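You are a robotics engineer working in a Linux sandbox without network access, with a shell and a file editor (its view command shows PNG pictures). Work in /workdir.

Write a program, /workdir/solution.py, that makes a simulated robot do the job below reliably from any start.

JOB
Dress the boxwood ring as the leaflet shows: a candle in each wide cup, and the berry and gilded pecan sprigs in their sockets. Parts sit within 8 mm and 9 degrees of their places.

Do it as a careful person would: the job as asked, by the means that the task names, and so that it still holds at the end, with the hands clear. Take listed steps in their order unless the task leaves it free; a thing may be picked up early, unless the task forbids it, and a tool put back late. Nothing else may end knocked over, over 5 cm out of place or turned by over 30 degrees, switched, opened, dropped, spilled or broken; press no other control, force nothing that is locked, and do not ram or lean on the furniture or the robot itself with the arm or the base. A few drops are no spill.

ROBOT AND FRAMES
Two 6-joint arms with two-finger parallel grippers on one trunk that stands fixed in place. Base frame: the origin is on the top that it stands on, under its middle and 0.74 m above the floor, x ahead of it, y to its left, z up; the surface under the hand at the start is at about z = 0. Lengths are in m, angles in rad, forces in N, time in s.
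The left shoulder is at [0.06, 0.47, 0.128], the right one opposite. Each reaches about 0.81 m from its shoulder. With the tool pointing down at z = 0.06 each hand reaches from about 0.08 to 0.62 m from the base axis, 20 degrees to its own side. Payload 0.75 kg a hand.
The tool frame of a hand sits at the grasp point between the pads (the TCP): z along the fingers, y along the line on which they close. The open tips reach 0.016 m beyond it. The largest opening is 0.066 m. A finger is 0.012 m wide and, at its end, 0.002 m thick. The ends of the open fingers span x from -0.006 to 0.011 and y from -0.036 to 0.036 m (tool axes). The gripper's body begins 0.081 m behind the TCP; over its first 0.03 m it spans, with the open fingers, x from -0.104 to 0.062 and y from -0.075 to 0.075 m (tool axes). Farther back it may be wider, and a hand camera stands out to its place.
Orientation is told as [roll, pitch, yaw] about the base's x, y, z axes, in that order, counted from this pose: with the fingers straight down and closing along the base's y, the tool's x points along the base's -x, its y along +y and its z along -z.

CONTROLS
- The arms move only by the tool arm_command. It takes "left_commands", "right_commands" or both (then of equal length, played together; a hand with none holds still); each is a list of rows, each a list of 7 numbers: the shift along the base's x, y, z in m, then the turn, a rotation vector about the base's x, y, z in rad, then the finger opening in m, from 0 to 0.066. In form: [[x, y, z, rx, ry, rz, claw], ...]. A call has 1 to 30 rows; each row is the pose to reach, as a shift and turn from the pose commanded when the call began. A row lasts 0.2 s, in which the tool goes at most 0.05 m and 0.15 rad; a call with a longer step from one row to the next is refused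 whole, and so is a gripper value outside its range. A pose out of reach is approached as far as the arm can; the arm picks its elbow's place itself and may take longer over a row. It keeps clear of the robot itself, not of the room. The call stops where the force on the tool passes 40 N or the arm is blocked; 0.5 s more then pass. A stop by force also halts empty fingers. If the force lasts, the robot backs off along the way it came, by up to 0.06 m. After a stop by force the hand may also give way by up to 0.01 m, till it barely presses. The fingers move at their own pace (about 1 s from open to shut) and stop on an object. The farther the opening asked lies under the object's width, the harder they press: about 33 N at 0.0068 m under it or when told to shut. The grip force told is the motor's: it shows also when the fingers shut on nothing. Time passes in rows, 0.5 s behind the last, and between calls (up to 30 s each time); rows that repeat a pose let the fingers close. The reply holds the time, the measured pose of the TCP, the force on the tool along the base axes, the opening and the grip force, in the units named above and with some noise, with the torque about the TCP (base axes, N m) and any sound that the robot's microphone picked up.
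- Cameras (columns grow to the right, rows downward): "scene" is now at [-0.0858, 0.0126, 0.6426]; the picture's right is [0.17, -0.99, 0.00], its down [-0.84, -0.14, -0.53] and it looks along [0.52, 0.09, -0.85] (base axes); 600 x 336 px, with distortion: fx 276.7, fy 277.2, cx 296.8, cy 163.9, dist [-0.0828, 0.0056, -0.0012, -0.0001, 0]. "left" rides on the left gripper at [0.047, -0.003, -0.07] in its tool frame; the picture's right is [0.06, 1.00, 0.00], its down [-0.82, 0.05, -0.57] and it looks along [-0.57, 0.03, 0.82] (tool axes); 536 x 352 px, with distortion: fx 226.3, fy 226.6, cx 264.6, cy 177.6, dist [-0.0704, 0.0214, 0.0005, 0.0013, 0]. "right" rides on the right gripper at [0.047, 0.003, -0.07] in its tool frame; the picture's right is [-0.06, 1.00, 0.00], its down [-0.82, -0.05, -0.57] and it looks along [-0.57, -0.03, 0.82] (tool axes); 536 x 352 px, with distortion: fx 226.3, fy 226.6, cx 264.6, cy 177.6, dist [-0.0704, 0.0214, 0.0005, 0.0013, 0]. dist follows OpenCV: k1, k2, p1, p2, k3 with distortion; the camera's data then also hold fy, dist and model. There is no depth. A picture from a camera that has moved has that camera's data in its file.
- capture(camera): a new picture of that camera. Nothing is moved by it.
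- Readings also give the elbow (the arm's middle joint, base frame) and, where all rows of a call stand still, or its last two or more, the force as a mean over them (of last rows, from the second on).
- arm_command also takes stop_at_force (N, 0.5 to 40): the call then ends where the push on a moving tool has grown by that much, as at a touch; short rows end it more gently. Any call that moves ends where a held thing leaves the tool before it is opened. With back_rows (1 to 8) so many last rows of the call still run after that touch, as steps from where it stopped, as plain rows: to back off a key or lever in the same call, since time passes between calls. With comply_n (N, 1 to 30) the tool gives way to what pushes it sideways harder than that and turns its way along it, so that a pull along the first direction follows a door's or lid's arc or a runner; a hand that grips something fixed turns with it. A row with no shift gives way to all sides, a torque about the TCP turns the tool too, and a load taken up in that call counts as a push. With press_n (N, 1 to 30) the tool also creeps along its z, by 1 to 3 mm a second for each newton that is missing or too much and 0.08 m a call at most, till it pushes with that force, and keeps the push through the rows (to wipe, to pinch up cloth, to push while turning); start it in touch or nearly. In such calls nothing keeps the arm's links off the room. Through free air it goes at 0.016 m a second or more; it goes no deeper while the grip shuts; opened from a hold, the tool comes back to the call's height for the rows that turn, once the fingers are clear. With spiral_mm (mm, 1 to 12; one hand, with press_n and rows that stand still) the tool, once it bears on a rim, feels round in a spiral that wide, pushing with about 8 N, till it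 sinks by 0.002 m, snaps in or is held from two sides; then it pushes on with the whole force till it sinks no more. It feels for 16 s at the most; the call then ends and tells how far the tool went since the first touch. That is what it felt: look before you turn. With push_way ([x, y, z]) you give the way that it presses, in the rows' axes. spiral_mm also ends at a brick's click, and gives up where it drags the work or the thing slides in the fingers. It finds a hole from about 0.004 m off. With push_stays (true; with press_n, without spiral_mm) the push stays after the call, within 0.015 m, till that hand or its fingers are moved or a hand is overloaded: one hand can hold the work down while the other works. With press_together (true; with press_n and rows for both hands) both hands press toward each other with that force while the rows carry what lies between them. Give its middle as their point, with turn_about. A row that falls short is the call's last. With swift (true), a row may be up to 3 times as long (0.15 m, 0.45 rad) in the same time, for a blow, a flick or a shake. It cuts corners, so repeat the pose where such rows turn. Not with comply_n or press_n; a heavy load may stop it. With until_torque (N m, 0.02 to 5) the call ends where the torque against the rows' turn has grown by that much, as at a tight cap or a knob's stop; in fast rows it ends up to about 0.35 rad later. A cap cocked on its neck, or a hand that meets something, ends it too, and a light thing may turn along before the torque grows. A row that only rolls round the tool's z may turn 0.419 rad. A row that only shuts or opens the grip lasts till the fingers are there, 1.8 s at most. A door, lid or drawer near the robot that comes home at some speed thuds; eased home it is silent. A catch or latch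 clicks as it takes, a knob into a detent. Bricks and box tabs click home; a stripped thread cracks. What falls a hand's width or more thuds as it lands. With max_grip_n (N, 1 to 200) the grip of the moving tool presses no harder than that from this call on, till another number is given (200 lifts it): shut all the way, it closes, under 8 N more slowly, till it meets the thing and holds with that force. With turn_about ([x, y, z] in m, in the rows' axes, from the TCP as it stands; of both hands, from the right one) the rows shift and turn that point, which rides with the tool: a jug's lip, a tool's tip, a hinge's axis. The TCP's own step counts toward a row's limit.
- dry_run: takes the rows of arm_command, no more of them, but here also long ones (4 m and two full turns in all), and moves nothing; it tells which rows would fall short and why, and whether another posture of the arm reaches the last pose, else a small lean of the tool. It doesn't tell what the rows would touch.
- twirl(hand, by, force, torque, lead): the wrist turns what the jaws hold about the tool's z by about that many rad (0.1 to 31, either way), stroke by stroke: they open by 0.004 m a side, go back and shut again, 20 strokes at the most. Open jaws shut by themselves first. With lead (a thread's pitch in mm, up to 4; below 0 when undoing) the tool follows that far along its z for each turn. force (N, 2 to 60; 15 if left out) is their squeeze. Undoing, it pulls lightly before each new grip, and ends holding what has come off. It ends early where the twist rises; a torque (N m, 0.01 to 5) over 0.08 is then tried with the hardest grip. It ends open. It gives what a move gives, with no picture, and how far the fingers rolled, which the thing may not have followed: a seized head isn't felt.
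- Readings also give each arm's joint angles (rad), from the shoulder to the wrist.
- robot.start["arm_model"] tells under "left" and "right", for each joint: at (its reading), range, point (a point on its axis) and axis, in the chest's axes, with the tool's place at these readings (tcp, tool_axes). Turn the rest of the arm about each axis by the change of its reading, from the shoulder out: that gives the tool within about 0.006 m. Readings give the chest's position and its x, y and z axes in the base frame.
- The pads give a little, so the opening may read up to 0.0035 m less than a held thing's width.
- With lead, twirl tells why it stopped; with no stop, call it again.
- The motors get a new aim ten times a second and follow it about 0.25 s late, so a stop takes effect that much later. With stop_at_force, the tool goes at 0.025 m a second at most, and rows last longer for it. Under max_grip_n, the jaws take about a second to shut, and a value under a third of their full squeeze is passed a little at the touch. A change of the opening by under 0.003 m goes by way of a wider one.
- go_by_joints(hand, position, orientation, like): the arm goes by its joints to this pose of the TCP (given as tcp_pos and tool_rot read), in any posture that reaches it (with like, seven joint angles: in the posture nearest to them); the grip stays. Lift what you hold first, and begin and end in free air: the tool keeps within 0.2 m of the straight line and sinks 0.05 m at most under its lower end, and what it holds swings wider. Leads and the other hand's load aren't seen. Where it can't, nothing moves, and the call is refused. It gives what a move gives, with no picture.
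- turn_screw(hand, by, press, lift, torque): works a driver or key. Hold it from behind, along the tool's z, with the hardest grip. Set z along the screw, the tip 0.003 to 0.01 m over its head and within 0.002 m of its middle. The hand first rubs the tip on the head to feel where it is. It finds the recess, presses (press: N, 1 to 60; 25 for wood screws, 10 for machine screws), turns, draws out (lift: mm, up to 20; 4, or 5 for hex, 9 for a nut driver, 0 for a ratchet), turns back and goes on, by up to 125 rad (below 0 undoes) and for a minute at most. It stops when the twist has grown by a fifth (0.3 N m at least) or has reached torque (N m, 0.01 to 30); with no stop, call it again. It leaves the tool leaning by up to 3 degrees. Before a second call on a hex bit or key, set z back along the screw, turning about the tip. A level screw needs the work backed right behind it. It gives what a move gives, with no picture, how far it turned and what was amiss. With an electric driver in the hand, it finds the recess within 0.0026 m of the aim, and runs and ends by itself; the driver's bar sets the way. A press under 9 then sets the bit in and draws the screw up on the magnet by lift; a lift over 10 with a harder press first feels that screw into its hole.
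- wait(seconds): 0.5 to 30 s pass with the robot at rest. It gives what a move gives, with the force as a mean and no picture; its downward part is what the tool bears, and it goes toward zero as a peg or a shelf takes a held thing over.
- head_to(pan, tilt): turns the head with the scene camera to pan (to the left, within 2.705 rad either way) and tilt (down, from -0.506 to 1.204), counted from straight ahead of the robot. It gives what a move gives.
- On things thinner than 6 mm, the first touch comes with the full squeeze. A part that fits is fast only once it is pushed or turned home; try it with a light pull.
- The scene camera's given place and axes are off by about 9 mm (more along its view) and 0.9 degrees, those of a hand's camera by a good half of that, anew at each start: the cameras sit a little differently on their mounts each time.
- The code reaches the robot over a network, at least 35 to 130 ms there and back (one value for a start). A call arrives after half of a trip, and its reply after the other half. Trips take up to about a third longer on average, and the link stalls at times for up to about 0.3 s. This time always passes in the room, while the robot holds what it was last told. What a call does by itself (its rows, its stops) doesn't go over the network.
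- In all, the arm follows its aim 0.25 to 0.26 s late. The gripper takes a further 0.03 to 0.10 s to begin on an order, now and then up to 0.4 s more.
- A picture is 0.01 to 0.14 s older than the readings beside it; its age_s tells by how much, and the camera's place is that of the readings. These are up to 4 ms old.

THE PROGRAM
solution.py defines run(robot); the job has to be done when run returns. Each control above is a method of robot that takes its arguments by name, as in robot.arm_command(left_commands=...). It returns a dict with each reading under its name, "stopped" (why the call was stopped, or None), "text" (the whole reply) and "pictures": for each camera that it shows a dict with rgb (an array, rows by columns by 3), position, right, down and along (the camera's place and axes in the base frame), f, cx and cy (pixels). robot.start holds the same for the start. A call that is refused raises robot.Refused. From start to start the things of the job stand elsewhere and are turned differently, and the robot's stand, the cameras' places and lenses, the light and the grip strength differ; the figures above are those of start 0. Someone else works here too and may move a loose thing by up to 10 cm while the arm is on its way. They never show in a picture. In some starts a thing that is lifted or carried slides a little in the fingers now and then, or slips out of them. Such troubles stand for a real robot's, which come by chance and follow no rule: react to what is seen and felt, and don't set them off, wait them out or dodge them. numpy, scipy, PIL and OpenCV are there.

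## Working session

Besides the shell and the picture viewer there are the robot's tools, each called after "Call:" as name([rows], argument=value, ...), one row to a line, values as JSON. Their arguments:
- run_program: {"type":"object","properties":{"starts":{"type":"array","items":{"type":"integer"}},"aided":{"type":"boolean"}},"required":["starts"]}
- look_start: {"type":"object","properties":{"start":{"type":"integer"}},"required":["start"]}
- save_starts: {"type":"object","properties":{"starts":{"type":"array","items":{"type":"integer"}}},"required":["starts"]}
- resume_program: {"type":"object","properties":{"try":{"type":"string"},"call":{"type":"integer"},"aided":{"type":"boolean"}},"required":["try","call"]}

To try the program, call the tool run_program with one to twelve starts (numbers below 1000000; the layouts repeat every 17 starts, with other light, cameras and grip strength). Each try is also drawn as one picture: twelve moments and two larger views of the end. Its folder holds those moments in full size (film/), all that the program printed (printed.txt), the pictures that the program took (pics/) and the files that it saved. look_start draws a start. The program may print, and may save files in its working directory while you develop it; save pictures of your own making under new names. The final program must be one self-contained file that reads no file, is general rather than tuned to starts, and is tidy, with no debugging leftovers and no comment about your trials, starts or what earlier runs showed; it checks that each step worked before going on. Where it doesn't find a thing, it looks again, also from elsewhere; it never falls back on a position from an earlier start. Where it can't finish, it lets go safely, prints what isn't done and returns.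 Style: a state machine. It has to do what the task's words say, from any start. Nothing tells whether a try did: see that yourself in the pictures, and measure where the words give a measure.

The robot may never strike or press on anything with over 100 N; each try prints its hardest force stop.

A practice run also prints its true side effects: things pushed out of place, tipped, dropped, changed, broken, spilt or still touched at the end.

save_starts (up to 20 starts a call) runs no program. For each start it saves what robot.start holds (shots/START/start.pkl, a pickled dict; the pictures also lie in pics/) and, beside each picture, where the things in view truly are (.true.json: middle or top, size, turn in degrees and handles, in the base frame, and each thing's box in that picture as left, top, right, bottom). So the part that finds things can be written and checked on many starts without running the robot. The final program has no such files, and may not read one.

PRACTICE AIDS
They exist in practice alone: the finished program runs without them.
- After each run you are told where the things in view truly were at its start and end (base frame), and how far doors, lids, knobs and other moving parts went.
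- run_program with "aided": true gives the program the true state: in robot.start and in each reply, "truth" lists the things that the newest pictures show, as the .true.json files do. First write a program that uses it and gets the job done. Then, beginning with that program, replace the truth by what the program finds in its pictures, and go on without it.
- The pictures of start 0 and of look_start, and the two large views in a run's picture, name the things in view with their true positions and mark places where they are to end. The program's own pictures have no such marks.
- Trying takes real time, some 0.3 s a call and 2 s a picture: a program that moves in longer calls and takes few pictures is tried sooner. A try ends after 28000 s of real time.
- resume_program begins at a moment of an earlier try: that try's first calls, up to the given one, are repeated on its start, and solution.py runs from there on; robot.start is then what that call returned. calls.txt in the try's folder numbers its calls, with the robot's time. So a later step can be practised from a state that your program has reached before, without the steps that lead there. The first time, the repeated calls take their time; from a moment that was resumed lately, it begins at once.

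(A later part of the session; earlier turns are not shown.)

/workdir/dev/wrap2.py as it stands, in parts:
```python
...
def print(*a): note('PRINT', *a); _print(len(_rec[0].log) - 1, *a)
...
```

Call:
run_program(starts=[920632,268551,409245,580165,116927,611822,271444,23752,776703,237252,437987,303052])

```text
start 920632: the program ran to its end; ended at 494 s after 324 calls; force stops 0; side effects: none; picture: runs/030_start920632/film.png
truly, at the start (base frame, m): boxwood ring middle [0.211, 0.011, 0.023], turned -81.0 degrees; berry sprig middle [0.248, -0.243, 0.046], turned -71.0 degrees; berry sprig middle [0.272, -0.313, 0.046], turned -71.0 degrees; berry sprig middle [0.296, -0.383, 0.046], turned -71.0 degrees; gilded pecan sprig middle [0.318, -0.219, 0.046], turned -71.0 degrees; gilded pecan sprig middle [0.342, -0.289, 0.046], turned -71.0 degrees; gilded pecan sprig middle [0.366, -0.359, 0.046], turned -71.0 degrees; short candle middle [0.319, 0.326, 0.055], turned -127.0 degrees; short candle middle [0.278, 0.272, 0.055], turned -127.0 degrees; short candle middle [0.237, 0.218, 0.055], turned -127.0 degrees; candle ring leaflet middle [0.578, 0.044, 0.133], turned -89.0 degrees; sprig block middle [0.307, -0.301, 0.013], turned -71.0 degrees; candle block middle [0.278, 0.272, 0.013], turned -127.0 degrees
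truly, at the end (base frame, m): boxwood ring middle [0.211, 0.011, 0.023], turned -81.0 degrees; berry sprig middle [0.238, -0.07, 0.064], turned -56.0 degrees; berry sprig middle [0.128, 0.025, 0.064], turned -34.0 degrees; berry sprig middle [0.269, 0.076, 0.064], turned -46.0 degrees; gilded pecan sprig middle [0.138, -0.032, 0.064], turned -35.0 degrees; gilded pecan sprig middle [0.285, -0.033, 0.064], turned -81.0 degrees; gilded pecan sprig middle [0.212, 0.096, 0.064], turned -104.0 degrees; short candle middle [0.181, -0.068, 0.073], turned -144.0 degrees; short candle middle [0.294, 0.024, 0.073], turned -68.0 degrees; short candle middle [0.158, 0.077, 0.073], turned -77.0 degrees; sprig block middle [0.306, -0.302, 0.013], turned -71.0 degrees; candle block middle [0.278, 0.272, 0.013], turned -127.0 degrees

start 268551: the program ran to its end; ended at 467 s after 346 calls; force stops 0; side effects: none; picture: runs/030_start268551/film.png
truly, at the start (base frame, m): boxwood ring middle [0.306, 0.026, 0.023], turned -95.0 degrees; berry sprig middle [0.209, -0.183, 0.046], turned -106.0 degrees; berry sprig middle [0.189, -0.254, 0.046], turned -106.0 degrees; berry sprig middle [0.168, -0.325, 0.046], turned -106.0 degrees; gilded pecan sprig middle [0.28, -0.203, 0.046], turned -106.0 degrees; gilded pecan sprig middle [0.26, -0.274, 0.046], turned -106.0 degrees; gilded pecan sprig middle [0.239, -0.346, 0.046], turned -106.0 degrees; short candle middle [0.251, 0.366, 0.055], turned -86.0 degrees; short candle middle [0.255, 0.298, 0.055], turned -86.0 degrees; short candle middle [0.26, 0.23, 0.055], turned -86.0 degrees; candle ring leaflet middle [0.589, -0.024, 0.133], turned -88.0 degrees; sprig block middle [0.224, -0.264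, 0.013], turned -106.0 degrees; candle block middle [0.255, 0.298, 0.013], turned -86.0 degrees
truly, at the end (base frame, m): boxwood ring middle [0.306, 0.026, 0.023], turned -95.0 degrees; berry sprig middle [0.228, 0.06, 0.064], turned -79.0 degrees; berry sprig middle [0.376, 0.076, 0.064], turned -97.0 degrees; berry sprig middle [0.317, -0.058, 0.064], turned -36.0 degrees; gilded pecan sprig middle [0.327, 0.106, 0.064], turned -132.0 degrees; gilded pecan sprig middle [0.365, -0.034, 0.064], turned -128.0 degrees; gilded pecan sprig middle [0.224, 0.004, 0.064], turned -117.0 degrees; short candle middle [0.392, 0.019, 0.073], turned -80.0 degrees; short candle middle [0.257, -0.044, 0.073], turned -81.0 degrees; short candle middle [0.27, 0.103, 0.073], turned -48.0 degrees; candle block middle [0.254, 0.298, 0.013], turned -86.0 degrees; sprig block middle [0.223, -0.266, 0.013], turned -106.0 degrees; cracker bridge middle [0.145, -0.69, 0.012], turned -84.0 degrees

start 409245: the program ran to its end; ended at 505 s after 348 calls; force stops 0; side effects: none; picture: runs/030_start409245/film.png
truly, at the start (base frame, m): boxwood ring middle [0.241, 0.004, 0.023], turned -102.0 degrees; berry sprig middle [0.236, -0.241, 0.046], turned -86.0 degrees; berry sprig middle [0.241, -0.315, 0.046], turned -86.0 degrees; berry sprig middle [0.247, -0.389, 0.046], turned -86.0 degrees; gilded pecan sprig middle [0.31, -0.236, 0.046], turned -86.0 degrees; gilded pecan sprig middle [0.315, -0.309, 0.046], turned -86.0 degrees; gilded pecan sprig middle [0.32, -0.383, 0.046], turned -86.0 degrees; short candle middle [0.292, 0.337, 0.055], turned -68.0 degrees; short candle middle [0.317, 0.274, 0.055], turned -68.0 degrees; short candle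 middle [0.342, 0.211, 0.055], turned -68.0 degrees; sprig block middle [0.278, -0.312, 0.013], turned -86.0 degrees; candle ring leaflet middle [0.542, -0.007, 0.133], turned -87.0 degrees; candle block middle [0.317, 0.274, 0.013], turned -68.0 degrees
truly, at the end (base frame, m): boxwood ring middle [0.241, 0.004, 0.023], turned -102.0 degrees; berry sprig middle [0.316, 0.045, 0.064], turned -91.0 degrees; berry sprig middle [0.169, 0.05, 0.064], turned -72.0 degrees; berry sprig middle [0.235, -0.082, 0.064], turned 12.0 degrees; gilded pecan sprig middle [0.293, -0.063, 0.064], turned 27.0 degrees; gilded pecan sprig middle [0.156, -0.006, 0.064], turned -39.0 degrees; gilded pecan sprig middle [0.273, 0.083, 0.064], turned -115.0 degrees; short candle middle [0.323, -0.014, 0.073], turned -60.0 degrees; short candle middle [0.183, -0.059, 0.073], turned -36.0 degrees; short candle middle [0.215, 0.085, 0.073], turned -70.0 degrees; sprig block middle [0.278, -0.312, 0.013], turned -86.0 degrees; candle block middle [0.316, 0.274, 0.013], turned -68.0 degrees

start 580165: the program ran to its end; ended at 515 s after 394 calls; force stops 0; side effects: none; picture: runs/030_start580165/film.png
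truly, at the start (base frame, m): boxwood ring middle [0.27, 0.007, 0.023], turned -77.0 degrees; berry sprig middle [0.216, -0.238, 0.046], turned -98.0 degrees; berry sprig middle [0.206, -0.312, 0.046], turned -98.0 degrees; berry sprig middle [0.196, -0.385, 0.046], turned -98.0 degrees; gilded pecan sprig middle [0.289, -0.248, 0.046], turned -98.0 degrees; gilded pecan sprig middle [0.279, -0.322, 0.046], turned -98.0 degrees; gilded pecan sprig middle [0.269, -0.395, 0.046], turned -98.0 degrees; short candle middle [0.122, 0.353, 0.055], turned -61.0 degrees; short candle middle [0.154, 0.293, 0.055], turned -61.0 degrees; short candle middle [0.187, 0.233, 0.055], turned -61.0 degrees; candle ring leaflet middle [0.558, -0.046, 0.133], turned -96.0 degrees; sprig block middle [0.242, -0.317, 0.013], turned -98.0 degrees; candle block middle [0.154, 0.293, 0.013], turned -61.0 degrees
truly, at the end (base frame, m): boxwood ring middle [0.27, 0.007, 0.023], turned -77.0 degrees; berry sprig middle [0.325, 0.076, 0.064], turned -90.0 degrees; berry sprig middle [0.184, 0.016, 0.064], turned -15.0 degrees; berry sprig middle [0.302, -0.072, 0.064], turned 41.0 degrees; gilded pecan sprig middle [0.198, -0.038, 0.064], turned -69.0 degrees; gilded pecan sprig middle [0.346, -0.032, 0.064], turned -91.0 degrees; gilded pecan sprig middle [0.268, 0.093, 0.064], turned -112.0 degrees; short candle middle [0.212, 0.07, 0.073], turned 49.0 degrees; short candle middle [0.353, 0.026, 0.073], turned -144.0 degrees; short candle middle [0.244, -0.073, 0.073], turned -135.0 degrees; sprig block middle [0.242, -0.317, 0.013], turned -98.0 degrees; candle block middle [0.154, 0.294, 0.013], turned -61.0 degrees

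start 116927: the program ran to its end; ended at 483 s after 327 calls; force stops 0; side effects: none; picture: runs/030_start116927/film.png
truly, at the start (base frame, m): boxwood ring middle [0.269, 0.028, 0.023], turned -91.0 degrees; berry sprig middle [0.188, -0.189, 0.046], turned -60.0 degrees; berry sprig middle [0.225, -0.253, 0.046], turned -60.0 degrees; berry sprig middle [0.261, -0.318, 0.046], turned -60.0 degrees; gilded pecan sprig middle [0.253, -0.153, 0.046], turned -60.0 degrees; gilded pecan sprig middle [0.289, -0.217, 0.046], turned -60.0 degrees; gilded pecan sprig middle [0.326, -0.281, 0.046], turned -60.0 degrees; short candle middle [0.331, 0.372, 0.055], turned -104.0 degrees; short candle middle [0.315, 0.306, 0.055], turned -104.0 degrees; short candle middle [0.299, 0.24, 0.055], turned -104.0 degrees; candle ring leaflet middle [0.549, -0.035, 0.133], turned -89.0 degrees; sprig block middle [0.257, -0.235, 0.013], turned -60.0 degrees; candle block middle [0.315, 0.306, 0.013], turned -104.0 degrees
truly, at the end (base frame, m): boxwood ring middle [0.269, 0.028, 0.023], turned -91.0 degrees; berry sprig middle [0.283, -0.056, 0.064], turned -64.0 degrees; berry sprig middle [0.19, 0.058, 0.064], turned -37.0 degrees; berry sprig middle [0.334, 0.08, 0.064], turned -34.0 degrees; gilded pecan sprig middle [0.189, 0.0, 0.064], turned -44.0 degrees; gilded pecan sprig middle [0.333, -0.028, 0.064], turned -74.0 degrees; gilded pecan sprig middle [0.284, 0.111, 0.064], turned -83.0 degrees; short candle middle [0.225, -0.045, 0.073], turned -156.0 degrees; short candle middle [0.354, 0.026, 0.073], turned -88.0 degrees; short candle middle [0.227, 0.102, 0.073], turned -69.0 degrees; candle block middle [0.313, 0.306, 0.013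], turned -104.0 degrees; sprig block middle [0.257, -0.235, 0.013], turned -60.0 degrees

start 611822: the program ran to its end; ended at 478 s after 325 calls; force stops 0; side effects: none; picture: runs/030_start611822/film.png
truly, at the start (base frame, m): boxwood ring middle [0.21, -0.009, 0.023], turned -96.0 degrees; berry sprig middle [0.288, -0.232, 0.046], turned -86.0 degrees; berry sprig middle [0.293, -0.305, 0.046], turned -86.0 degrees; berry sprig middle [0.298, -0.379, 0.046], turned -86.0 degrees; gilded pecan sprig middle [0.361, -0.226, 0.046], turned -86.0 degrees; gilded pecan sprig middle [0.367, -0.3, 0.046], turned -86.0 degrees; gilded pecan sprig middle [0.372, -0.374, 0.046], turned -86.0 degrees; short candle middle [0.337, 0.327, 0.055], turned -71.0 degrees; short candle middle [0.358, 0.263, 0.055], turned -71.0 degrees; short candle middle [0.38, 0.198, 0.055], turned -71.0 degrees; sprig block middle [0.33, -0.303, 0.013], turned -86.0 degrees; candle block middle [0.358, 0.263, 0.013], turned -71.0 degrees
truly, at the end (base frame, m): boxwood ring middle [0.21, -0.009, 0.023], turned -96.0 degrees; berry sprig middle [0.215, -0.095, 0.064], turned -66.0 degrees; berry sprig middle [0.133, 0.027, 0.064], turned -40.0 degrees; berry sprig middle [0.281, 0.037, 0.064], turned -41.0 degrees; gilded pecan sprig middle [0.128, -0.029, 0.064], turned -44.0 degrees; gilded pecan sprig middle [0.269, -0.071, 0.064], turned -84.0 degrees; gilded pecan sprig middle [0.235, 0.072, 0.064], turned -105.0 degrees; short candle middle [0.294, -0.019, 0.073], turned -84.0 degrees; short candle middle [0.176, 0.069, 0.073], turned -86.0 degrees; short candle middle [0.16, -0.078, 0.073], turned -110.0 degrees; sprig block middle [0.33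, -0.303, 0.013], turned -86.0 degrees; candle block middle [0.358, 0.263, 0.013], turned -71.0 degrees

start 271444: the program ran to its end; ended at 502 s after 335 calls; force stops 0; side effects: none; picture: runs/030_start271444/film.png
truly, at the start (base frame, m): boxwood ring middle [0.282, 0.012, 0.023], turned -87.0 degrees; berry sprig middle [0.181, -0.224, 0.046], turned -68.0 degrees; berry sprig middle [0.209, -0.292, 0.046], turned -68.0 degrees; berry sprig middle [0.237, -0.361, 0.046], turned -68.0 degrees; gilded pecan sprig middle [0.249, -0.196, 0.046], turned -68.0 degrees; gilded pecan sprig middle [0.277, -0.264, 0.046], turned -68.0 degrees; gilded pecan sprig middle [0.305, -0.333, 0.046], turned -68.0 degrees; short candle middle [0.234, 0.338, 0.055], turned -113.0 degrees; short candle middle [0.208, 0.275, 0.055], turned -113.0 degrees; short candle middle [0.181, 0.213, 0.055], turned -113.0 degrees; candle ring leaflet middle [0.528, -0.059, 0.133], turned -89.0 degrees; sprig block middle [0.243, -0.278, 0.013], turned -68.0 degrees; candle block middle [0.208, 0.275, 0.013], turned -113.0 degrees
truly, at the end (base frame, m): boxwood ring middle [0.282, 0.012, 0.023], turned -87.0 degrees; berry sprig middle [0.343, 0.068, 0.064], turned -86.0 degrees; berry sprig middle [0.2, 0.036, 0.064], turned -88.0 degrees; berry sprig middle [0.301, -0.07, 0.064], turned -98.0 degrees; gilded pecan sprig middle [0.206, -0.021, 0.064], turned -51.0 degrees; gilded pecan sprig middle [0.348, -0.039, 0.064], turned -77.0 degrees; gilded pecan sprig middle [0.292, 0.096, 0.064], turned -86.0 degrees; short candle middle [0.244, -0.064, 0.073], turned -90.0 degrees; short candle middle [0.235, 0.083, 0.073], turned -27.0 degrees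; short candle middle [0.368, 0.017, 0.073], turned -159.0 degrees; sprig block middle [0.243, -0.278, 0.013], turned -68.0 degrees; candle block middle [0.206, 0.277, 0.013], turned -113.0 degrees; candle ring leaflet middle [0.528, -0.059, 0.133], turned -89.0 degrees

start 23752: the program ran to its end; ended at 528 s after 348 calls; force stops 0; side effects: none; picture: runs/030_start23752/film.png
truly, at the start (base frame, m): boxwood ring middle [0.268, -0.017, 0.023], turned -81.0 degrees; berry sprig middle [0.115, -0.247, 0.046], turned -60.0 degrees; berry sprig middle [0.152, -0.311, 0.046], turned -60.0 degrees; berry sprig middle [0.19, -0.375, 0.046], turned -60.0 degrees; gilded pecan sprig middle [0.179, -0.21, 0.046], turned -60.0 degrees; gilded pecan sprig middle [0.216, -0.274, 0.046], turned -60.0 degrees; gilded pecan sprig middle [0.254, -0.338, 0.046], turned -60.0 degrees; short candle middle [0.275, 0.349, 0.055], turned -103.0 degrees; short candle middle [0.259, 0.283, 0.055], turned -103.0 degrees; short candle middle [0.244, 0.216, 0.055], turned -103.0 degrees; candle block middle [0.259, 0.283, 0.013], turned -103.0 degrees; sprig block middle [0.184, -0.292, 0.013], turned -60.0 degrees; candle ring leaflet middle [0.536, -0.112, 0.133], turned -85.0 degrees
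truly, at the end (base frame, m): boxwood ring middle [0.268, -0.017, 0.023], turned -81.0 degrees; berry sprig middle [0.323, 0.047, 0.064], turned -24.0 degrees; berry sprig middle [0.182, 0.0, 0.064], turned 20.0 degrees; berry sprig middle [0.295, -0.098, 0.064], turned 41.0 degrees; gilded pecan sprig middle [0.191, -0.057, 0.064], turned -53.0 degrees; gilded pecan sprig middle [0.34, -0.062, 0.064], turned -80.0 degrees; gilded pecan sprig middle [0.271, 0.069, 0.064], turned -106.0 degrees; short candle middle [0.237, -0.095, 0.073], turned -58.0 degrees; short candle middle [0.351, -0.004, 0.073], turned -47.0 degrees; short candle middle [0.214, 0.05, 0.073], turned -62.0 degrees; candle block middle [0.258, 0.283, 0.013], turned -103.0 degrees; sprig block middle [0.184, -0.293, 0.013], turned -60.0 degrees; candle ring leaflet middle [0.536, -0.112, 0.133], turned -85.0 degrees

start 776703: the program ran to its end; ended at 618 s after 407 calls; force stops 0; side effects: none; picture: runs/030_start776703/film.png
truly, at the start (base frame, m): boxwood ring middle [0.239, 0.045, 0.023], turned -80.0 degrees; berry sprig middle [0.261, -0.147, 0.046], turned -88.0 degrees; berry sprig middle [0.263, -0.221, 0.046], turned -88.0 degrees; berry sprig middle [0.266, -0.295, 0.046], turned -88.0 degrees; gilded pecan sprig middle [0.335, -0.144, 0.046], turned -88.0 degrees; gilded pecan sprig middle [0.337, -0.218, 0.046], turned -88.0 degrees; gilded pecan sprig middle [0.34, -0.292, 0.046], turned -88.0 degrees; short candle middle [0.401, 0.38, 0.055], turned -121.0 degrees; short candle middle [0.366, 0.322, 0.055], turned -121.0 degrees; short candle middle [0.33, 0.264, 0.055], turned -121.0 degrees; sprig block middle [0.3, -0.219, 0.013],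 turned -88.0 degrees; candle ring leaflet middle [0.573, 0.098, 0.133], turned -89.0 degrees; candle block middle [0.366, 0.322, 0.013], turned -121.0 degrees
truly, at the end (base frame, m): boxwood ring middle [0.239, 0.045, 0.023], turned -80.0 degrees; berry sprig middle [0.267, -0.035, 0.064], turned -81.0 degrees; berry sprig middle [0.155, 0.06, 0.064], turned -58.0 degrees; berry sprig middle [0.296, 0.111, 0.064], turned -60.0 degrees; gilded pecan sprig middle [0.165, 0.003, 0.064], turned -59.0 degrees; gilded pecan sprig middle [0.312, 0.002, 0.064], turned -93.0 degrees; gilded pecan sprig middle [0.239, 0.131, 0.064], turned -103.0 degrees; short candle middle [0.21, -0.034, 0.073], turned -171.0 degrees; short candle middle [0.323, 0.06, 0.073], turned -112.0 degrees; short candle middle [0.184, 0.111, 0.073], turned -92.0 degrees; candle block middle [0.365, 0.323, 0.013], turned -121.0 degrees; sprig block middle [0.3, -0.22, 0.013], turned -88.0 degrees; cracker bridge middle [0.145, -0.69, 0.012], turned -84.0 degrees; candle ring leaflet middle [0.573, 0.098, 0.133], turned -89.0 degrees

start 237252: the program ran to its end; ended at 497 s after 357 calls; force stops 0; side effects: none; picture: runs/030_start237252/film.png
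truly, at the start (base frame, m): boxwood ring middle [0.256, 0.002, 0.023], turned -95.0 degrees; berry sprig middle [0.264, -0.256, 0.046], turned -64.0 degrees; berry sprig middle [0.297, -0.322, 0.046], turned -64.0 degrees; berry sprig middle [0.33, -0.388, 0.046], turned -64.0 degrees; gilded pecan sprig middle [0.33, -0.223, 0.046], turned -64.0 degrees; gilded pecan sprig middle [0.363, -0.289, 0.046], turned -64.0 degrees; gilded pecan sprig middle [0.396, -0.355, 0.046], turned -64.0 degrees; short candle middle [0.296, 0.322, 0.055], turned -68.0 degrees; short candle middle [0.322, 0.259, 0.055], turned -68.0 degrees; short candle middle [0.348, 0.196, 0.055], turned -68.0 degrees; sprig block middle [0.33, -0.305, 0.013], turned -64.0 degrees; candle ring leaflet middle [0.546, 0.084, 0.133], turned -88.0 degrees; candle block middle [0.322, 0.259, 0.013], turned -68.0 degrees
truly, at the end (base frame, m): boxwood ring middle [0.256, 0.002, 0.023], turned -95.0 degrees; berry sprig middle [0.262, -0.083, 0.064], turned -47.0 degrees; berry sprig middle [0.179, 0.039, 0.064], turned -35.0 degrees; berry sprig middle [0.326, 0.05, 0.064], turned -58.0 degrees; gilded pecan sprig middle [0.174, -0.019, 0.064], turned -30.0 degrees; gilded pecan sprig middle [0.316, -0.061, 0.064], turned -100.0 degrees; gilded pecan sprig middle [0.279, 0.085, 0.064], turned -118.0 degrees; short candle middle [0.208, -0.067, 0.073], turned -86.0 degrees; short candle middle [0.341, -0.005, 0.073], turned -48.0 degrees; short candle middle [0.222, 0.079, 0.073], turned -76.0 degrees; sprig block middle [0.33, -0.306, 0.013], turned -64.0 degrees; candle block middle [0.322, 0.259, 0.013], turned -68.0 degrees; candle ring leaflet middle [0.546, 0.084, 0.133], turned -88.0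 degrees

start 437987: the program ran to its end; ended at 505 s after 352 calls; force stops 0; side effects: none; picture: runs/030_start437987/film.png
truly, at the start (base frame, m): boxwood ring middle [0.249, 0.01, 0.023], turned -88.0 degrees; berry sprig middle [0.123, -0.17, 0.046], turned -105.0 degrees; berry sprig middle [0.104, -0.242, 0.046], turned -105.0 degrees; berry sprig middle [0.085, -0.313, 0.046], turned -105.0 degrees; gilded pecan sprig middle [0.195, -0.189, 0.046], turned -105.0 degrees; gilded pecan sprig middle [0.175, -0.261, 0.046], turned -105.0 degrees; gilded pecan sprig middle [0.156, -0.332, 0.046], turned -105.0 degrees; short candle middle [0.292, 0.359, 0.055], turned -121.0 degrees; short candle middle [0.257, 0.301, 0.055], turned -121.0 degrees; short candle middle [0.222, 0.243, 0.055], turned -121.0 degrees; candle ring leaflet middle [0.527, -0.068, 0.133], turned -80.0 degrees; sprig block middle [0.14, -0.251, 0.013], turned -105.0 degrees; candle block middle [0.257, 0.301, 0.013], turned -121.0 degrees
truly, at the end (base frame, m): boxwood ring middle [0.249, 0.01, 0.023], turned -88.0 degrees; berry sprig middle [0.312, 0.065, 0.064], turned -103.0 degrees; berry sprig middle [0.169, 0.037, 0.064], turned -82.0 degrees; berry sprig middle [0.269, -0.073, 0.064], turned 141.0 degrees; gilded pecan sprig middle [0.261, 0.094, 0.064], turned -163.0 degrees; gilded pecan sprig middle [0.315, -0.042, 0.064], turned -123.0 degrees; gilded pecan sprig middle [0.171, -0.019, 0.064], turned -164.0 degrees; short candle middle [0.21, -0.064, 0.073], turned -147.0 degrees; short candle middle [0.334, 0.013, 0.073], turned -76.0 degrees; short candle middle [0.206, 0.082, 0.073], turned -65.0 degrees; candle block middle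 [0.256, 0.301, 0.013], turned -121.0 degrees; sprig block middle [0.139, -0.252, 0.013], turned -105.0 degrees; candle ring leaflet middle [0.527, -0.068, 0.133], turned -80.0 degrees

start 303052: the program ran to its end; ended at 620 s after 498 calls; force stops 0; side effects: none; picture: runs/030_start303052/film.png
truly, at the start (base frame, m): boxwood ring middle [0.195, 0.009, 0.023], turned -91.0 degrees; berry sprig middle [0.112, -0.204, 0.046], turned -87.0 degrees; berry sprig middle [0.116, -0.278, 0.046], turned -87.0 degrees; berry sprig middle [0.12, -0.352, 0.046], turned -87.0 degrees; gilded pecan sprig middle [0.186, -0.2, 0.046], turned -87.0 degrees; gilded pecan sprig middle [0.19, -0.274, 0.046], turned -87.0 degrees; gilded pecan sprig middle [0.194, -0.348, 0.046], turned -87.0 degrees; short candle middle [0.132, 0.365, 0.055], turned -81.0 degrees; short candle middle [0.143, 0.298, 0.055], turned -81.0 degrees; short candle middle [0.154, 0.231, 0.055], turned -81.0 degrees; candle ring leaflet middle [0.461, -0.065, 0.133], turned -84.0 degrees; sprig block middle [0.153, -0.276, 0.013], turned -87.0 degrees; candle block middle [0.143, 0.298, 0.013], turned -81.0 degrees
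truly, at the end (base frame, m): boxwood ring middle [0.195, 0.009, 0.023], turned -91.0 degrees; berry sprig middle [0.26, 0.061, 0.064], turned -89.0 degrees; berry sprig middle [0.115, 0.039, 0.064], turned -6.0 degrees; berry sprig middle [0.209, -0.076, 0.064], turned 70.0 degrees; gilded pecan sprig middle [0.212, 0.091, 0.064], turned -159.0 degrees; gilded pecan sprig middle [0.26, -0.045, 0.064], turned -117.0 degrees; gilded pecan sprig middle [0.114, -0.017, 0.064], turned -111.0 degrees; short candle middle [0.153, 0.083, 0.073], turned 127.0 degrees; short candle middle [0.28, 0.008, 0.073], turned -177.0 degrees; short candle middle [0.152, -0.064, 0.073], turned -172.0 degrees; candle block middle [0.143, 0.3, 0.013], turned -81.0 degrees; sprig block middle [0.152, -0.278, 0.013], turned -87.0 degrees; candle ring leaflet middle [0.461, -0.065, 0.133], turned -84.0 degrees
```

```bash
cd /workdir && cmp solution.py dev/final_v6.py && echo same && wc -l solution.py && cat dev/seats.py && ls runs | tail -15 && ls runs/030_start303052
```

```text
same
1639 solution.py
import sys,numpy as np
for line in sys.stdin:
    t=line.split()
    if not t: continue
    v=np.array(t[1:],float); c=v[:2]; yaw=np.radians(v[2]+90); P=v[3:].reshape(9,2)
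    a=yaw+np.radians(40)*np.arange(9); S=c+85*np.c_[np.cos(a),np.sin(a)]
    D=np.linalg.norm(P[:,None]-S,axis=2); s=D.argmin(1)
    print(t[0],'right seats' if list(s%3)==[1]*3+[2]*3+[0]*3 and len(set(s))==9 else 'WRONG', 'worst mm',D.min(1).max().round(1))
029_start2
029_start5
029_start9
030_start116927
030_start237252
030_start23752
030_start268551
030_start271444
030_start303052
030_start409245
030_start437987
030_start580165
030_start611822
030_start776703
030_start920632
calls.txt
film
film.png
pics
printed.txt
solution.py
```

Call:
run_program(starts=[200919,970868,919593,812917,418361])

```text
start 200919: the program ran to its end; ended at 496 s after 396 calls; force stops 0; side effects: none; picture: runs/031_start200919/film.png
truly, at the start (base frame, m): boxwood ring middle [0.256, 0.032, 0.023], turned -89.0 degrees; berry sprig middle [0.2, -0.221, 0.046], turned -101.0 degrees; berry sprig middle [0.186, -0.294, 0.046], turned -101.0 degrees; berry sprig middle [0.173, -0.366, 0.046], turned -101.0 degrees; gilded pecan sprig middle [0.273, -0.235, 0.046], turned -101.0 degrees; gilded pecan sprig middle [0.259, -0.307, 0.046], turned -101.0 degrees; gilded pecan sprig middle [0.245, -0.38, 0.046], turned -101.0 degrees; short candle middle [0.22, 0.378, 0.055], turned -78.0 degrees; short candle middle [0.235, 0.311, 0.055], turned -78.0 degrees; short candle middle [0.249, 0.245, 0.055], turned -78.0 degrees; candle ring leaflet middle [0.57, -0.018, 0.133], turned -93.0 degrees; sprig block middle [0.223, -0.3, 0.013], turned -101.0 degrees; candle block middle [0.235, 0.311, 0.013], turned -78.0 degrees
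truly, at the end (base frame, m): boxwood ring middle [0.256, 0.032, 0.023], turned -89.0 degrees; berry sprig middle [0.32, 0.088, 0.064], turned -96.0 degrees; berry sprig middle [0.174, 0.058, 0.064], turned -13.0 degrees; berry sprig middle [0.271, -0.052, 0.064], turned 49.0 degrees; gilded pecan sprig middle [0.271, 0.118, 0.064], turned -134.0 degrees; gilded pecan sprig middle [0.322, -0.024, 0.064], turned -128.0 degrees; gilded pecan sprig middle [0.176, 0.0, 0.064], turned -98.0 degrees; short candle middle [0.212, 0.105, 0.073], turned -29.0 degrees; short candle middle [0.341, 0.033, 0.073], turned -22.0 degrees; short candle middle [0.214, -0.042, 0.073], turned -45.0 degrees; candle block middle [0.233, 0.312, 0.013], turned -78.0 degrees; sprig block middle [0.222, -0.301, 0.013], turned -101.0 degrees

start 970868: the program ran to its end; ended at 487 s after 346 calls; force stops 0; side effects: none; picture: runs/031_start970868/film.png
truly, at the start (base frame, m): boxwood ring middle [0.244, 0.041, 0.023], turned -78.0 degrees; berry sprig middle [0.195, -0.153, 0.046], turned -98.0 degrees; berry sprig middle [0.184, -0.226, 0.046], turned -98.0 degrees; berry sprig middle [0.173, -0.299, 0.046], turned -98.0 degrees; gilded pecan sprig middle [0.268, -0.163, 0.046], turned -98.0 degrees; gilded pecan sprig middle [0.258, -0.237, 0.046], turned -98.0 degrees; gilded pecan sprig middle [0.247, -0.31, 0.046], turned -98.0 degrees; short candle middle [0.362, 0.425, 0.055], turned -106.0 degrees; short candle middle [0.343, 0.359, 0.055], turned -106.0 degrees; short candle middle [0.325, 0.294, 0.055], turned -106.0 degrees; sprig block middle [0.221, -0.231, 0.013], turned -98.0 degrees; candle ring leaflet middle [0.557, 0.074, 0.133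], turned -80.0 degrees; candle block middle [0.343, 0.359, 0.013], turned -106.0 degrees
truly, at the end (base frame, m): boxwood ring middle [0.244, 0.041, 0.023], turned -78.0 degrees; berry sprig middle [0.295, 0.106, 0.064], turned -98.0 degrees; berry sprig middle [0.16, 0.051, 0.064], turned -83.0 degrees; berry sprig middle [0.275, -0.038, 0.064], turned -35.0 degrees; gilded pecan sprig middle [0.241, 0.126, 0.064], turned -137.0 degrees; gilded pecan sprig middle [0.17, -0.002, 0.064], turned -71.0 degrees; gilded pecan sprig middle [0.317, 0.002, 0.064], turned -100.0 degrees; short candle middle [0.217, -0.039, 0.073], turned -161.0 degrees; short candle middle [0.326, 0.059, 0.073], turned -101.0 degrees; short candle middle [0.187, 0.105, 0.073], turned -96.0 degrees; candle block middle [0.343, 0.359, 0.013], turned -106.0 degrees; sprig block middle [0.221, -0.231, 0.013], turned -99.0 degrees; cracker bridge middle [0.145, -0.69, 0.012], turned -84.0 degrees; candle ring leaflet middle [0.557, 0.074, 0.133], turned -80.0 degrees

start 919593: the program ran to its end; ended at 472 s after 322 calls; force stops 0; side effects: none; picture: runs/031_start919593/film.png
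truly, at the start (base frame, m): boxwood ring middle [0.209, -0.008, 0.023], turned -77.0 degrees; berry sprig middle [0.322, -0.21, 0.046], turned -92.0 degrees; berry sprig middle [0.32, -0.284, 0.046], turned -92.0 degrees; berry sprig middle [0.317, -0.358, 0.046], turned -92.0 degrees; gilded pecan sprig middle [0.396, -0.212, 0.046], turned -92.0 degrees; gilded pecan sprig middle [0.394, -0.286, 0.046], turned -92.0 degrees; gilded pecan sprig middle [0.391, -0.36, 0.046], turned -92.0 degrees; short candle middle [0.236, 0.349, 0.055], turned -66.0 degrees; short candle middle [0.264, 0.287, 0.055], turned -66.0 degrees; short candle middle [0.292, 0.225, 0.055], turned -66.0 degrees; sprig block middle [0.357, -0.285, 0.013], turned -92.0 degrees; candle ring leaflet middle [0.559, 0.105, 0.133], turned -87.0 degrees; candle block middle [0.264, 0.287, 0.013], turned -66.0 degrees
truly, at the end (base frame, m): boxwood ring middle [0.209, -0.008, 0.023], turned -77.0 degrees; berry sprig middle [0.242, -0.089, 0.064], turned -72.0 degrees; berry sprig middle [0.126, 0.0, 0.064], turned -45.0 degrees; berry sprig middle [0.259, 0.057, 0.064], turned -46.0 degrees; gilded pecan sprig middle [0.138, -0.055, 0.064], turned -50.0 degrees; gilded pecan sprig middle [0.285, -0.047, 0.064], turned -82.0 degrees; gilded pecan sprig middle [0.203, 0.076, 0.064], turned -99.0 degrees; short candle middle [0.292, 0.011, 0.073], turned -63.0 degrees; short candle middle [0.152, 0.054, 0.073], turned -38.0 degrees; short candle middle [0.183, -0.09, 0.073], turned -41.0 degrees; sprig block middle [0.357, -0.285, 0.013], turned -92.0 degrees; candle block middle [0.263, 0.287, 0.013], turned -66.0 degrees; candle ring leaflet middle [0.559, 0.105, 0.133], turned -87.0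 degrees

start 812917: the program ran to its end; ended at 480 s after 359 calls; force stops 0; side effects: none; picture: runs/031_start812917/film.png
truly, at the start (base frame, m): boxwood ring middle [0.228, -0.014, 0.023], turned -100.0 degrees; berry sprig middle [0.251, -0.251, 0.046], turned -68.0 degrees; berry sprig middle [0.279, -0.319, 0.046], turned -68.0 degrees; berry sprig middle [0.307, -0.388, 0.046], turned -68.0 degrees; gilded pecan sprig middle [0.319, -0.223, 0.046], turned -68.0 degrees; gilded pecan sprig middle [0.347, -0.291, 0.046], turned -68.0 degrees; gilded pecan sprig middle [0.376, -0.359, 0.046], turned -68.0 degrees; short candle middle [0.156, 0.319, 0.055], turned -86.0 degrees; short candle middle [0.161, 0.251, 0.055], turned -86.0 degrees; short candle middle [0.166, 0.183, 0.055], turned -86.0 degrees; sprig block middle [0.313, -0.305, 0.013], turned -68.0 degrees; candle block middle [0.161, 0.251, 0.013], turned -86.0 degrees
truly, at the end (base frame, m): boxwood ring middle [0.228, -0.014, 0.023], turned -100.0 degrees; berry sprig middle [0.229, -0.099, 0.064], turned -51.0 degrees; berry sprig middle [0.154, 0.028, 0.064], turned -23.0 degrees; berry sprig middle [0.303, 0.03, 0.064], turned -29.0 degrees; gilded pecan sprig middle [0.145, -0.029, 0.064], turned -32.0 degrees; gilded pecan sprig middle [0.283, -0.079, 0.064], turned 57.0 degrees; gilded pecan sprig middle [0.256, 0.066, 0.064], turned -112.0 degrees; short candle middle [0.198, 0.066, 0.073], turned 125.0 degrees; short candle middle [0.312, -0.028, 0.073], turned -163.0 degrees; short candle middle [0.174, -0.079, 0.073], turned -166.0 degrees; sprig block middle [0.313, -0.306, 0.013], turned -68.0 degrees; candle block middle [0.161, 0.252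, 0.013], turned -86.0 degrees

start 418361: the program ran to its end; ended at 468 s after 334 calls; force stops 0; side effects: none; picture: runs/031_start418361/film.png
truly, at the start (base frame, m): boxwood ring middle [0.244, -0.029, 0.023], turned -92.0 degrees; berry sprig middle [0.195, -0.223, 0.046], turned -87.0 degrees; berry sprig middle [0.199, -0.297, 0.046], turned -87.0 degrees; berry sprig middle [0.203, -0.371, 0.046], turned -87.0 degrees; gilded pecan sprig middle [0.269, -0.219, 0.046], turned -87.0 degrees; gilded pecan sprig middle [0.273, -0.293, 0.046], turned -87.0 degrees; gilded pecan sprig middle [0.277, -0.367, 0.046], turned -87.0 degrees; short candle middle [0.209, 0.304, 0.055], turned -67.0 degrees; short candle middle [0.236, 0.241, 0.055], turned -67.0 degrees; short candle middle [0.263, 0.179, 0.055], turned -67.0 degrees; candle ring leaflet middle [0.503, -0.038, 0.133], turned -88.0 degrees; sprig block middle [0.236, -0.295, 0.013], turned -87.0 degrees; candle block middle [0.236, 0.241, 0.013], turned -67.0 degrees
truly, at the end (base frame, m): boxwood ring middle [0.244, -0.029, 0.023], turned -92.0 degrees; berry sprig middle [0.311, 0.024, 0.064], turned -94.0 degrees; berry sprig middle [0.165, 0.003, 0.064], turned -13.0 degrees; berry sprig middle [0.257, -0.114, 0.064], turned 16.0 degrees; gilded pecan sprig middle [0.163, -0.056, 0.064], turned -61.0 degrees; gilded pecan sprig middle [0.308, -0.085, 0.064], turned -94.0 degrees; gilded pecan sprig middle [0.261, 0.054, 0.064], turned -124.0 degrees; short candle middle [0.203, 0.045, 0.073], turned -10.0 degrees; short candle middle [0.329, -0.032, 0.073], turned -132.0 degrees; short candle middle [0.199, -0.102, 0.073], turned -161.0 degrees; sprig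 block middle [0.235, -0.295, 0.013], turned -87.0 degrees; candle block middle [0.235, 0.243, 0.013], turned -67.0 degrees; candle ring leaflet middle [0.503, -0.038, 0.133], turned -88.0 degrees
```

```bash
cd /workdir && python3 dev/seats.py <<'E'
200919 256 32 -89 320 88 174 58 271 -52 271 118 322 -24 176 0 212 105 341 33 214 -42
970868 244 41 -78 295 106 160 51 275 -38 241 126 170 -2 317 2 217 -39 326 59 187 105
919593 209 -8 -77 242 -89 126 0 259 57 138 -55 285 -47 203 76 292 11 152 54 183 -90
812917 228 -14 -100 229 -99 154 28 303 30 145 -29 283 -79 256 66 198 66 312 -28 174 -79
418361 244 -29 -92 311 24 165 3 257 -114 163 -56 308 -85 261 54 203 45 329 -32 199 -102
E
for d in runs/031_*; do echo "== $d"; cat $d/printed.txt; cmp $d/solution.py solution.py; done
echo; ls runs | sed 's/_start.*//' | uniq -c | tr '\n' ';'; echo; for d in $(ls -d runs/00[0-4]_*); do echo "== $d"; tail -3 $d/printed.txt | cut -c1-200; wc -l $d/solution.py; grep -c truth $d/solution.py; done
```

```text
200919 right seats worst mm 2.7
970868 right seats worst mm 2.8
919593 right seats worst mm 3.1
812917 right seats worst mm 2.0
418361 right seats worst mm 1.5
== runs/031_start200919
== runs/031_start418361
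== runs/031_start812917
== runs/031_start919593
== runs/031_start970868

      1 002;      1 003;      1 004;      3 005;      2 006;      1 007;      1 008;      1 009;      1 010;      6 011;      1 012;      1 013;      1 014;      3 015;     12 016;      1 017;     12 018;     10 019;      1 020;      1 021;      1 022;      3 023;      4 024;      8 025;      8 026;      8 027;     10 028;      5 029;     12 030;      5 031;
== runs/002_start6
== runs/003_start4
    r=robot.capture(camera=cam); LOG.append(('cap',cam,tag,r)); print('cap',sum(l[0]=='cap' for l in LOG)-1,cam,tag,r['time_s'],round(time.time()-t,1)); return r
                                                                                                                    ~^^^^^^^^^^
KeyError: 'time_s'
54 runs/003_start4/solution.py
1
== runs/004_start4
left cmd [0.342 0.21  0.135] err [-1.6  1.9  4.4] [ 0.3 -0.6 -0.2] F [0.8, -0.7, 3.1] w 0.066 0.0 None [] 24.1 1.0
cap 11 left candle 1.1
cap 12 scene  0.7
54 runs/004_start4/solution.py
1tail: cannot open 'runs/002_start6/printed.txt' for reading: No such file or directory
wc: runs/002_start6/solution.py: No such file or directory
grep: runs/002_start6/solution.py: No such file or directory
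```

View /workdir/runs/031_start812917/film.png

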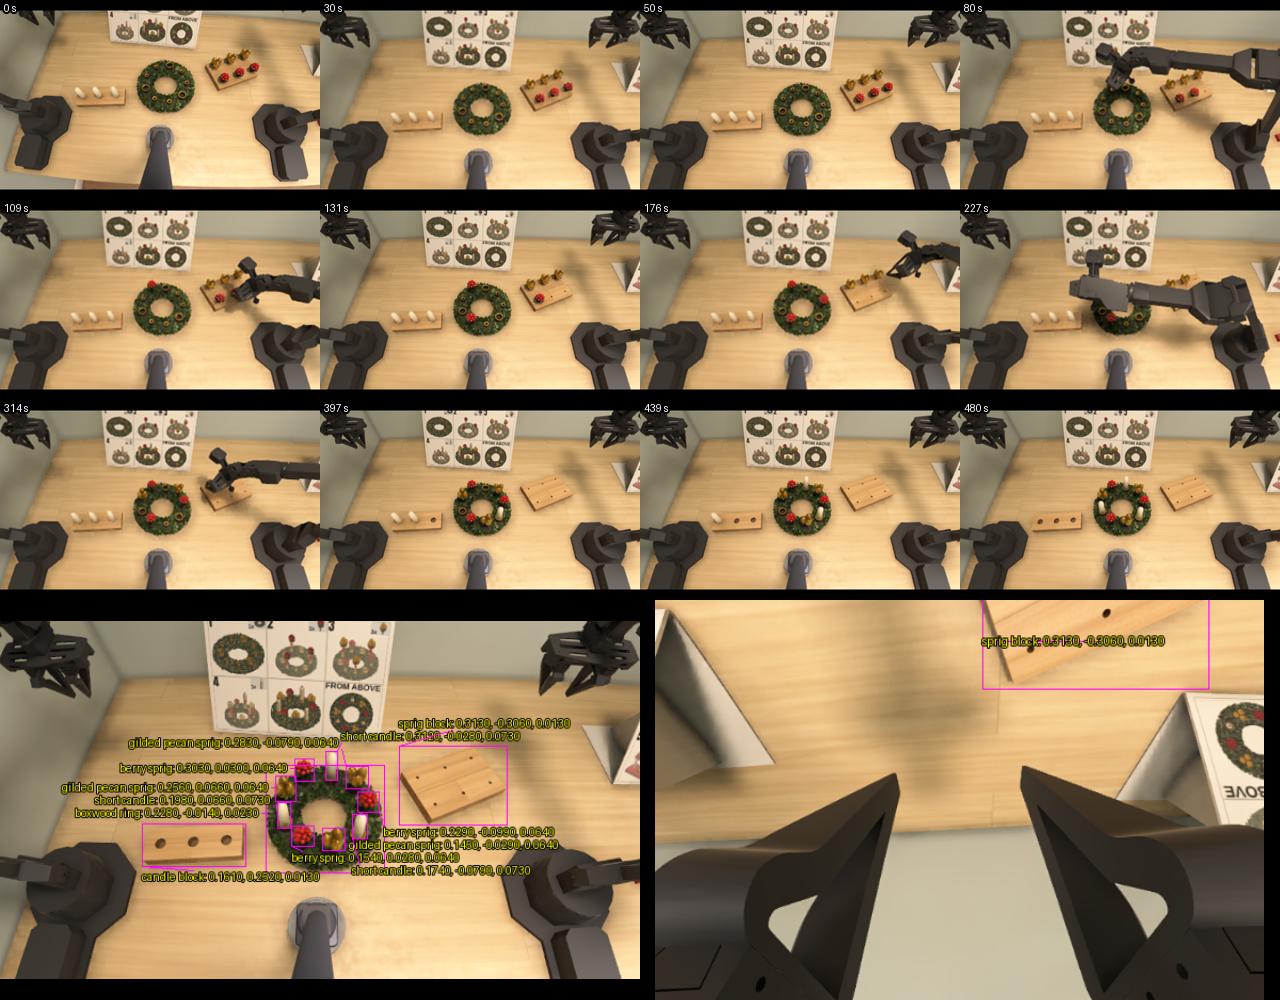

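```bash
cd /workdir && sed -n 1,70p solution.py; grep -n -i leaflet solution.py; ls runs/031_start812917/film; ls runs/031_start812917/pics | head -20; ls dev | head -100
```

```text
"""Dress the boxwood ring as its leaflet shows: berries, then pecans, then candles.

The class Job, at the end, is the state machine. After prepare, survey and calibrate, each part goes through
    choose, inspect (or locate), approach, grasp, carry_over, line_up, insert, release, verify, survey.
A part that lies badly in the fingers goes through gauge or lay_down. A step that fails leads to recover and a new
survey; too many failures with no part set in between lead to give_up.
"""
import copy
import itertools
import re

import cv2
import numpy as np
from scipy import ndimage
from scipy.spatial.transform import Rotation

# ---------------------------------------------------------------- geometry

UP, LEVEL = np.array([0.0, 0.0, 1.0]), np.eye(3)[:2]
FINGERS_DOWN = np.diag([-1.0, 1.0, -1.0])


def turn(vector):
    return cv2.Rodrigues(np.asarray(vector, float))[0]


def turn_vector(matrix):
    return Rotation.from_matrix(matrix).as_rotvec()


def frame(position=(0, 0, 0), axes=np.eye(3)):
    pose = np.eye(4)
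    pose[:3, :3], pose[:3, 3] = axes, position
    return pose


def nudge(six):
    """The pose of a shift and a rotation vector."""
    return frame(six[:3], turn(six[3:]))


def inverse(pose):
    return frame(-pose[:3, :3].T @ pose[:3, 3], pose[:3, :3].T)


def carry(pose, points):
    return np.asarray(points) @ pose[:3, :3].T + pose[:3, 3]


def length(vectors):
    return np.linalg.norm(vectors, axis=-1)


def unit(vectors):
    return vectors / np.maximum(length(vectors), 1e-12)[..., None]


def heading(angles):
    """Level unit vectors at these angles from the base's x."""
    angles = np.asarray(angles, float)
    return np.stack([np.cos(angles), np.sin(angles), np.zeros_like(angles)], -1)


def bearing(vector):
    return np.arctan2(vector[1], vector[0])


def level_grid(xs, ys, height):
    return np.stack(np.broadcast_arrays(xs[:, None], ys, height), -1)

1:"""Dress the boxwood ring as its leaflet shows: berries, then pecans, then candles.
593:LEAFLET_HALF, LEAFLET_TOP = 0.21, 0.265
877:def find_leaflet(view):
878:    """The middle and the turn of the leaflet's lower front edge, or None."""
883:        edge = middles[:, None] + np.linspace(-1, 1, 15)[:, None] * heading(yaw + np.pi / 2) * LEAFLET_HALF
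1013:        self.leaflet = None
1033:        if self.leaflet is not None:
1034:            x, y, z = carry(inverse(self.leaflet), points).T
1035:            gaps.append(np.max([0.93 * (0.35 * z - x) - 0.005, np.abs(y) - LEAFLET_HALF - 0.02, z - LEAFLET_TOP], 0))
1247:        """Chooses the next seat in the leaflet's order, and a part and an arm for it."""
1453:        leaflet = find_leaflet(view)
1454:        if leaflet is not None:
1455:            self.room.leaflet = leaflet
00_0s.png
01_30s.png
02_50s.png
03_80s.png
04_109s.png
05_131s.png
06_176s.png
07_227s.png
08_314s.png
09_397s.png
10_439s.png
11_480s.png
000_left.json
000_left.png
000_right.json
000_right.png
000_scene.json
000_scene.png
002_scene.json
002_scene.png
005_right.json
005_right.png
008_left.json
008_left.png
011_scene.json
011_scene.png
014_left.json
014_left.png
016_left.json
016_left.png
018_left.json
018_left.png
ba.pkl
ba0.py
ba1.py
ba2.py
base.py
build.sh
d2.py
data.py
e1.py
e10.py
e11.py
e2.py
e3.py
e4.py
e5.py
e6.py
e7.py
e8.py
e9.py
ed.py
events.py
exp1.py
exp2.py
faults.py
final_v6.py
fing.py
fr.py
fr2.py
fr3.py
geo.py
heads.pkl
kin0.py
kin1.py
mk2.py
mkdata.py
ncc.pkl
notes.py
parts
parts_v0
parts_v2
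parts_v3
parts_v4
parts_v5
parts_v6
plot.py
probe.py
probe2.py
probe3.py
probe_an.py
replay.py
res.py
ring0.py
ring1.py
ring2.py
ring3.py
ringobs.pkl
ringpose.pkl
seats.py
sheet.py
show.py
t1.py
t10.py
t11.py
t12.py
t13.py
t14.py
t15.py
t16.py
t17.py
t18.py
t19.py
t2.py
t20.py
t21.py
t22.py
t23.py
t24.py
t25.py
t26.py
t27.py
t28.py
t3.py
t30.py
t31.py
t32.py
t33.py
t34.py
t35.py
t36.py
t37.py
t38.py
t39.py
t4.py
t40.py
t41.py
t42.py
t43.py
t44.py
t45.py
t46.py
```

```bash
cd /workdir && cat > dev/endsheet.py <<'E'
import glob,cv2,numpy as np
tiles=[]
for d in sorted(glob.glob('runs/03[01]_*')):
    f=sorted(glob.glob(d+'/film/*'))
    f=[x for x in f if 'left' not in x and 'right' not in x]
    im=cv2.imread(f[-1])
    h,w=im.shape[:2]
    c=im[0:int(h*.82), int(w*.24):int(w*.76)]
    c=cv2.resize(c,(620,550),interpolation=cv2.INTER_CUBIC)
    cv2.putText(c,d.split('start')[1],(5,540),0,.7,(0,0,0),2)
    tiles.append(c)
print(f[-1],im.shape)
tiles.append(np.zeros_like(tiles[0]))
for k in range(3):
    t=tiles[6*k:6*k+6]
    cv2.imwrite(f'dev/endsheet{k}.png',np.vstack([np.hstack(t[:3]),np.hstack(t[3:])]))
E
python3 dev/endsheet.py
```

```text
runs/031_start970868/film/11_487s.png (400, 640, 3)
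```

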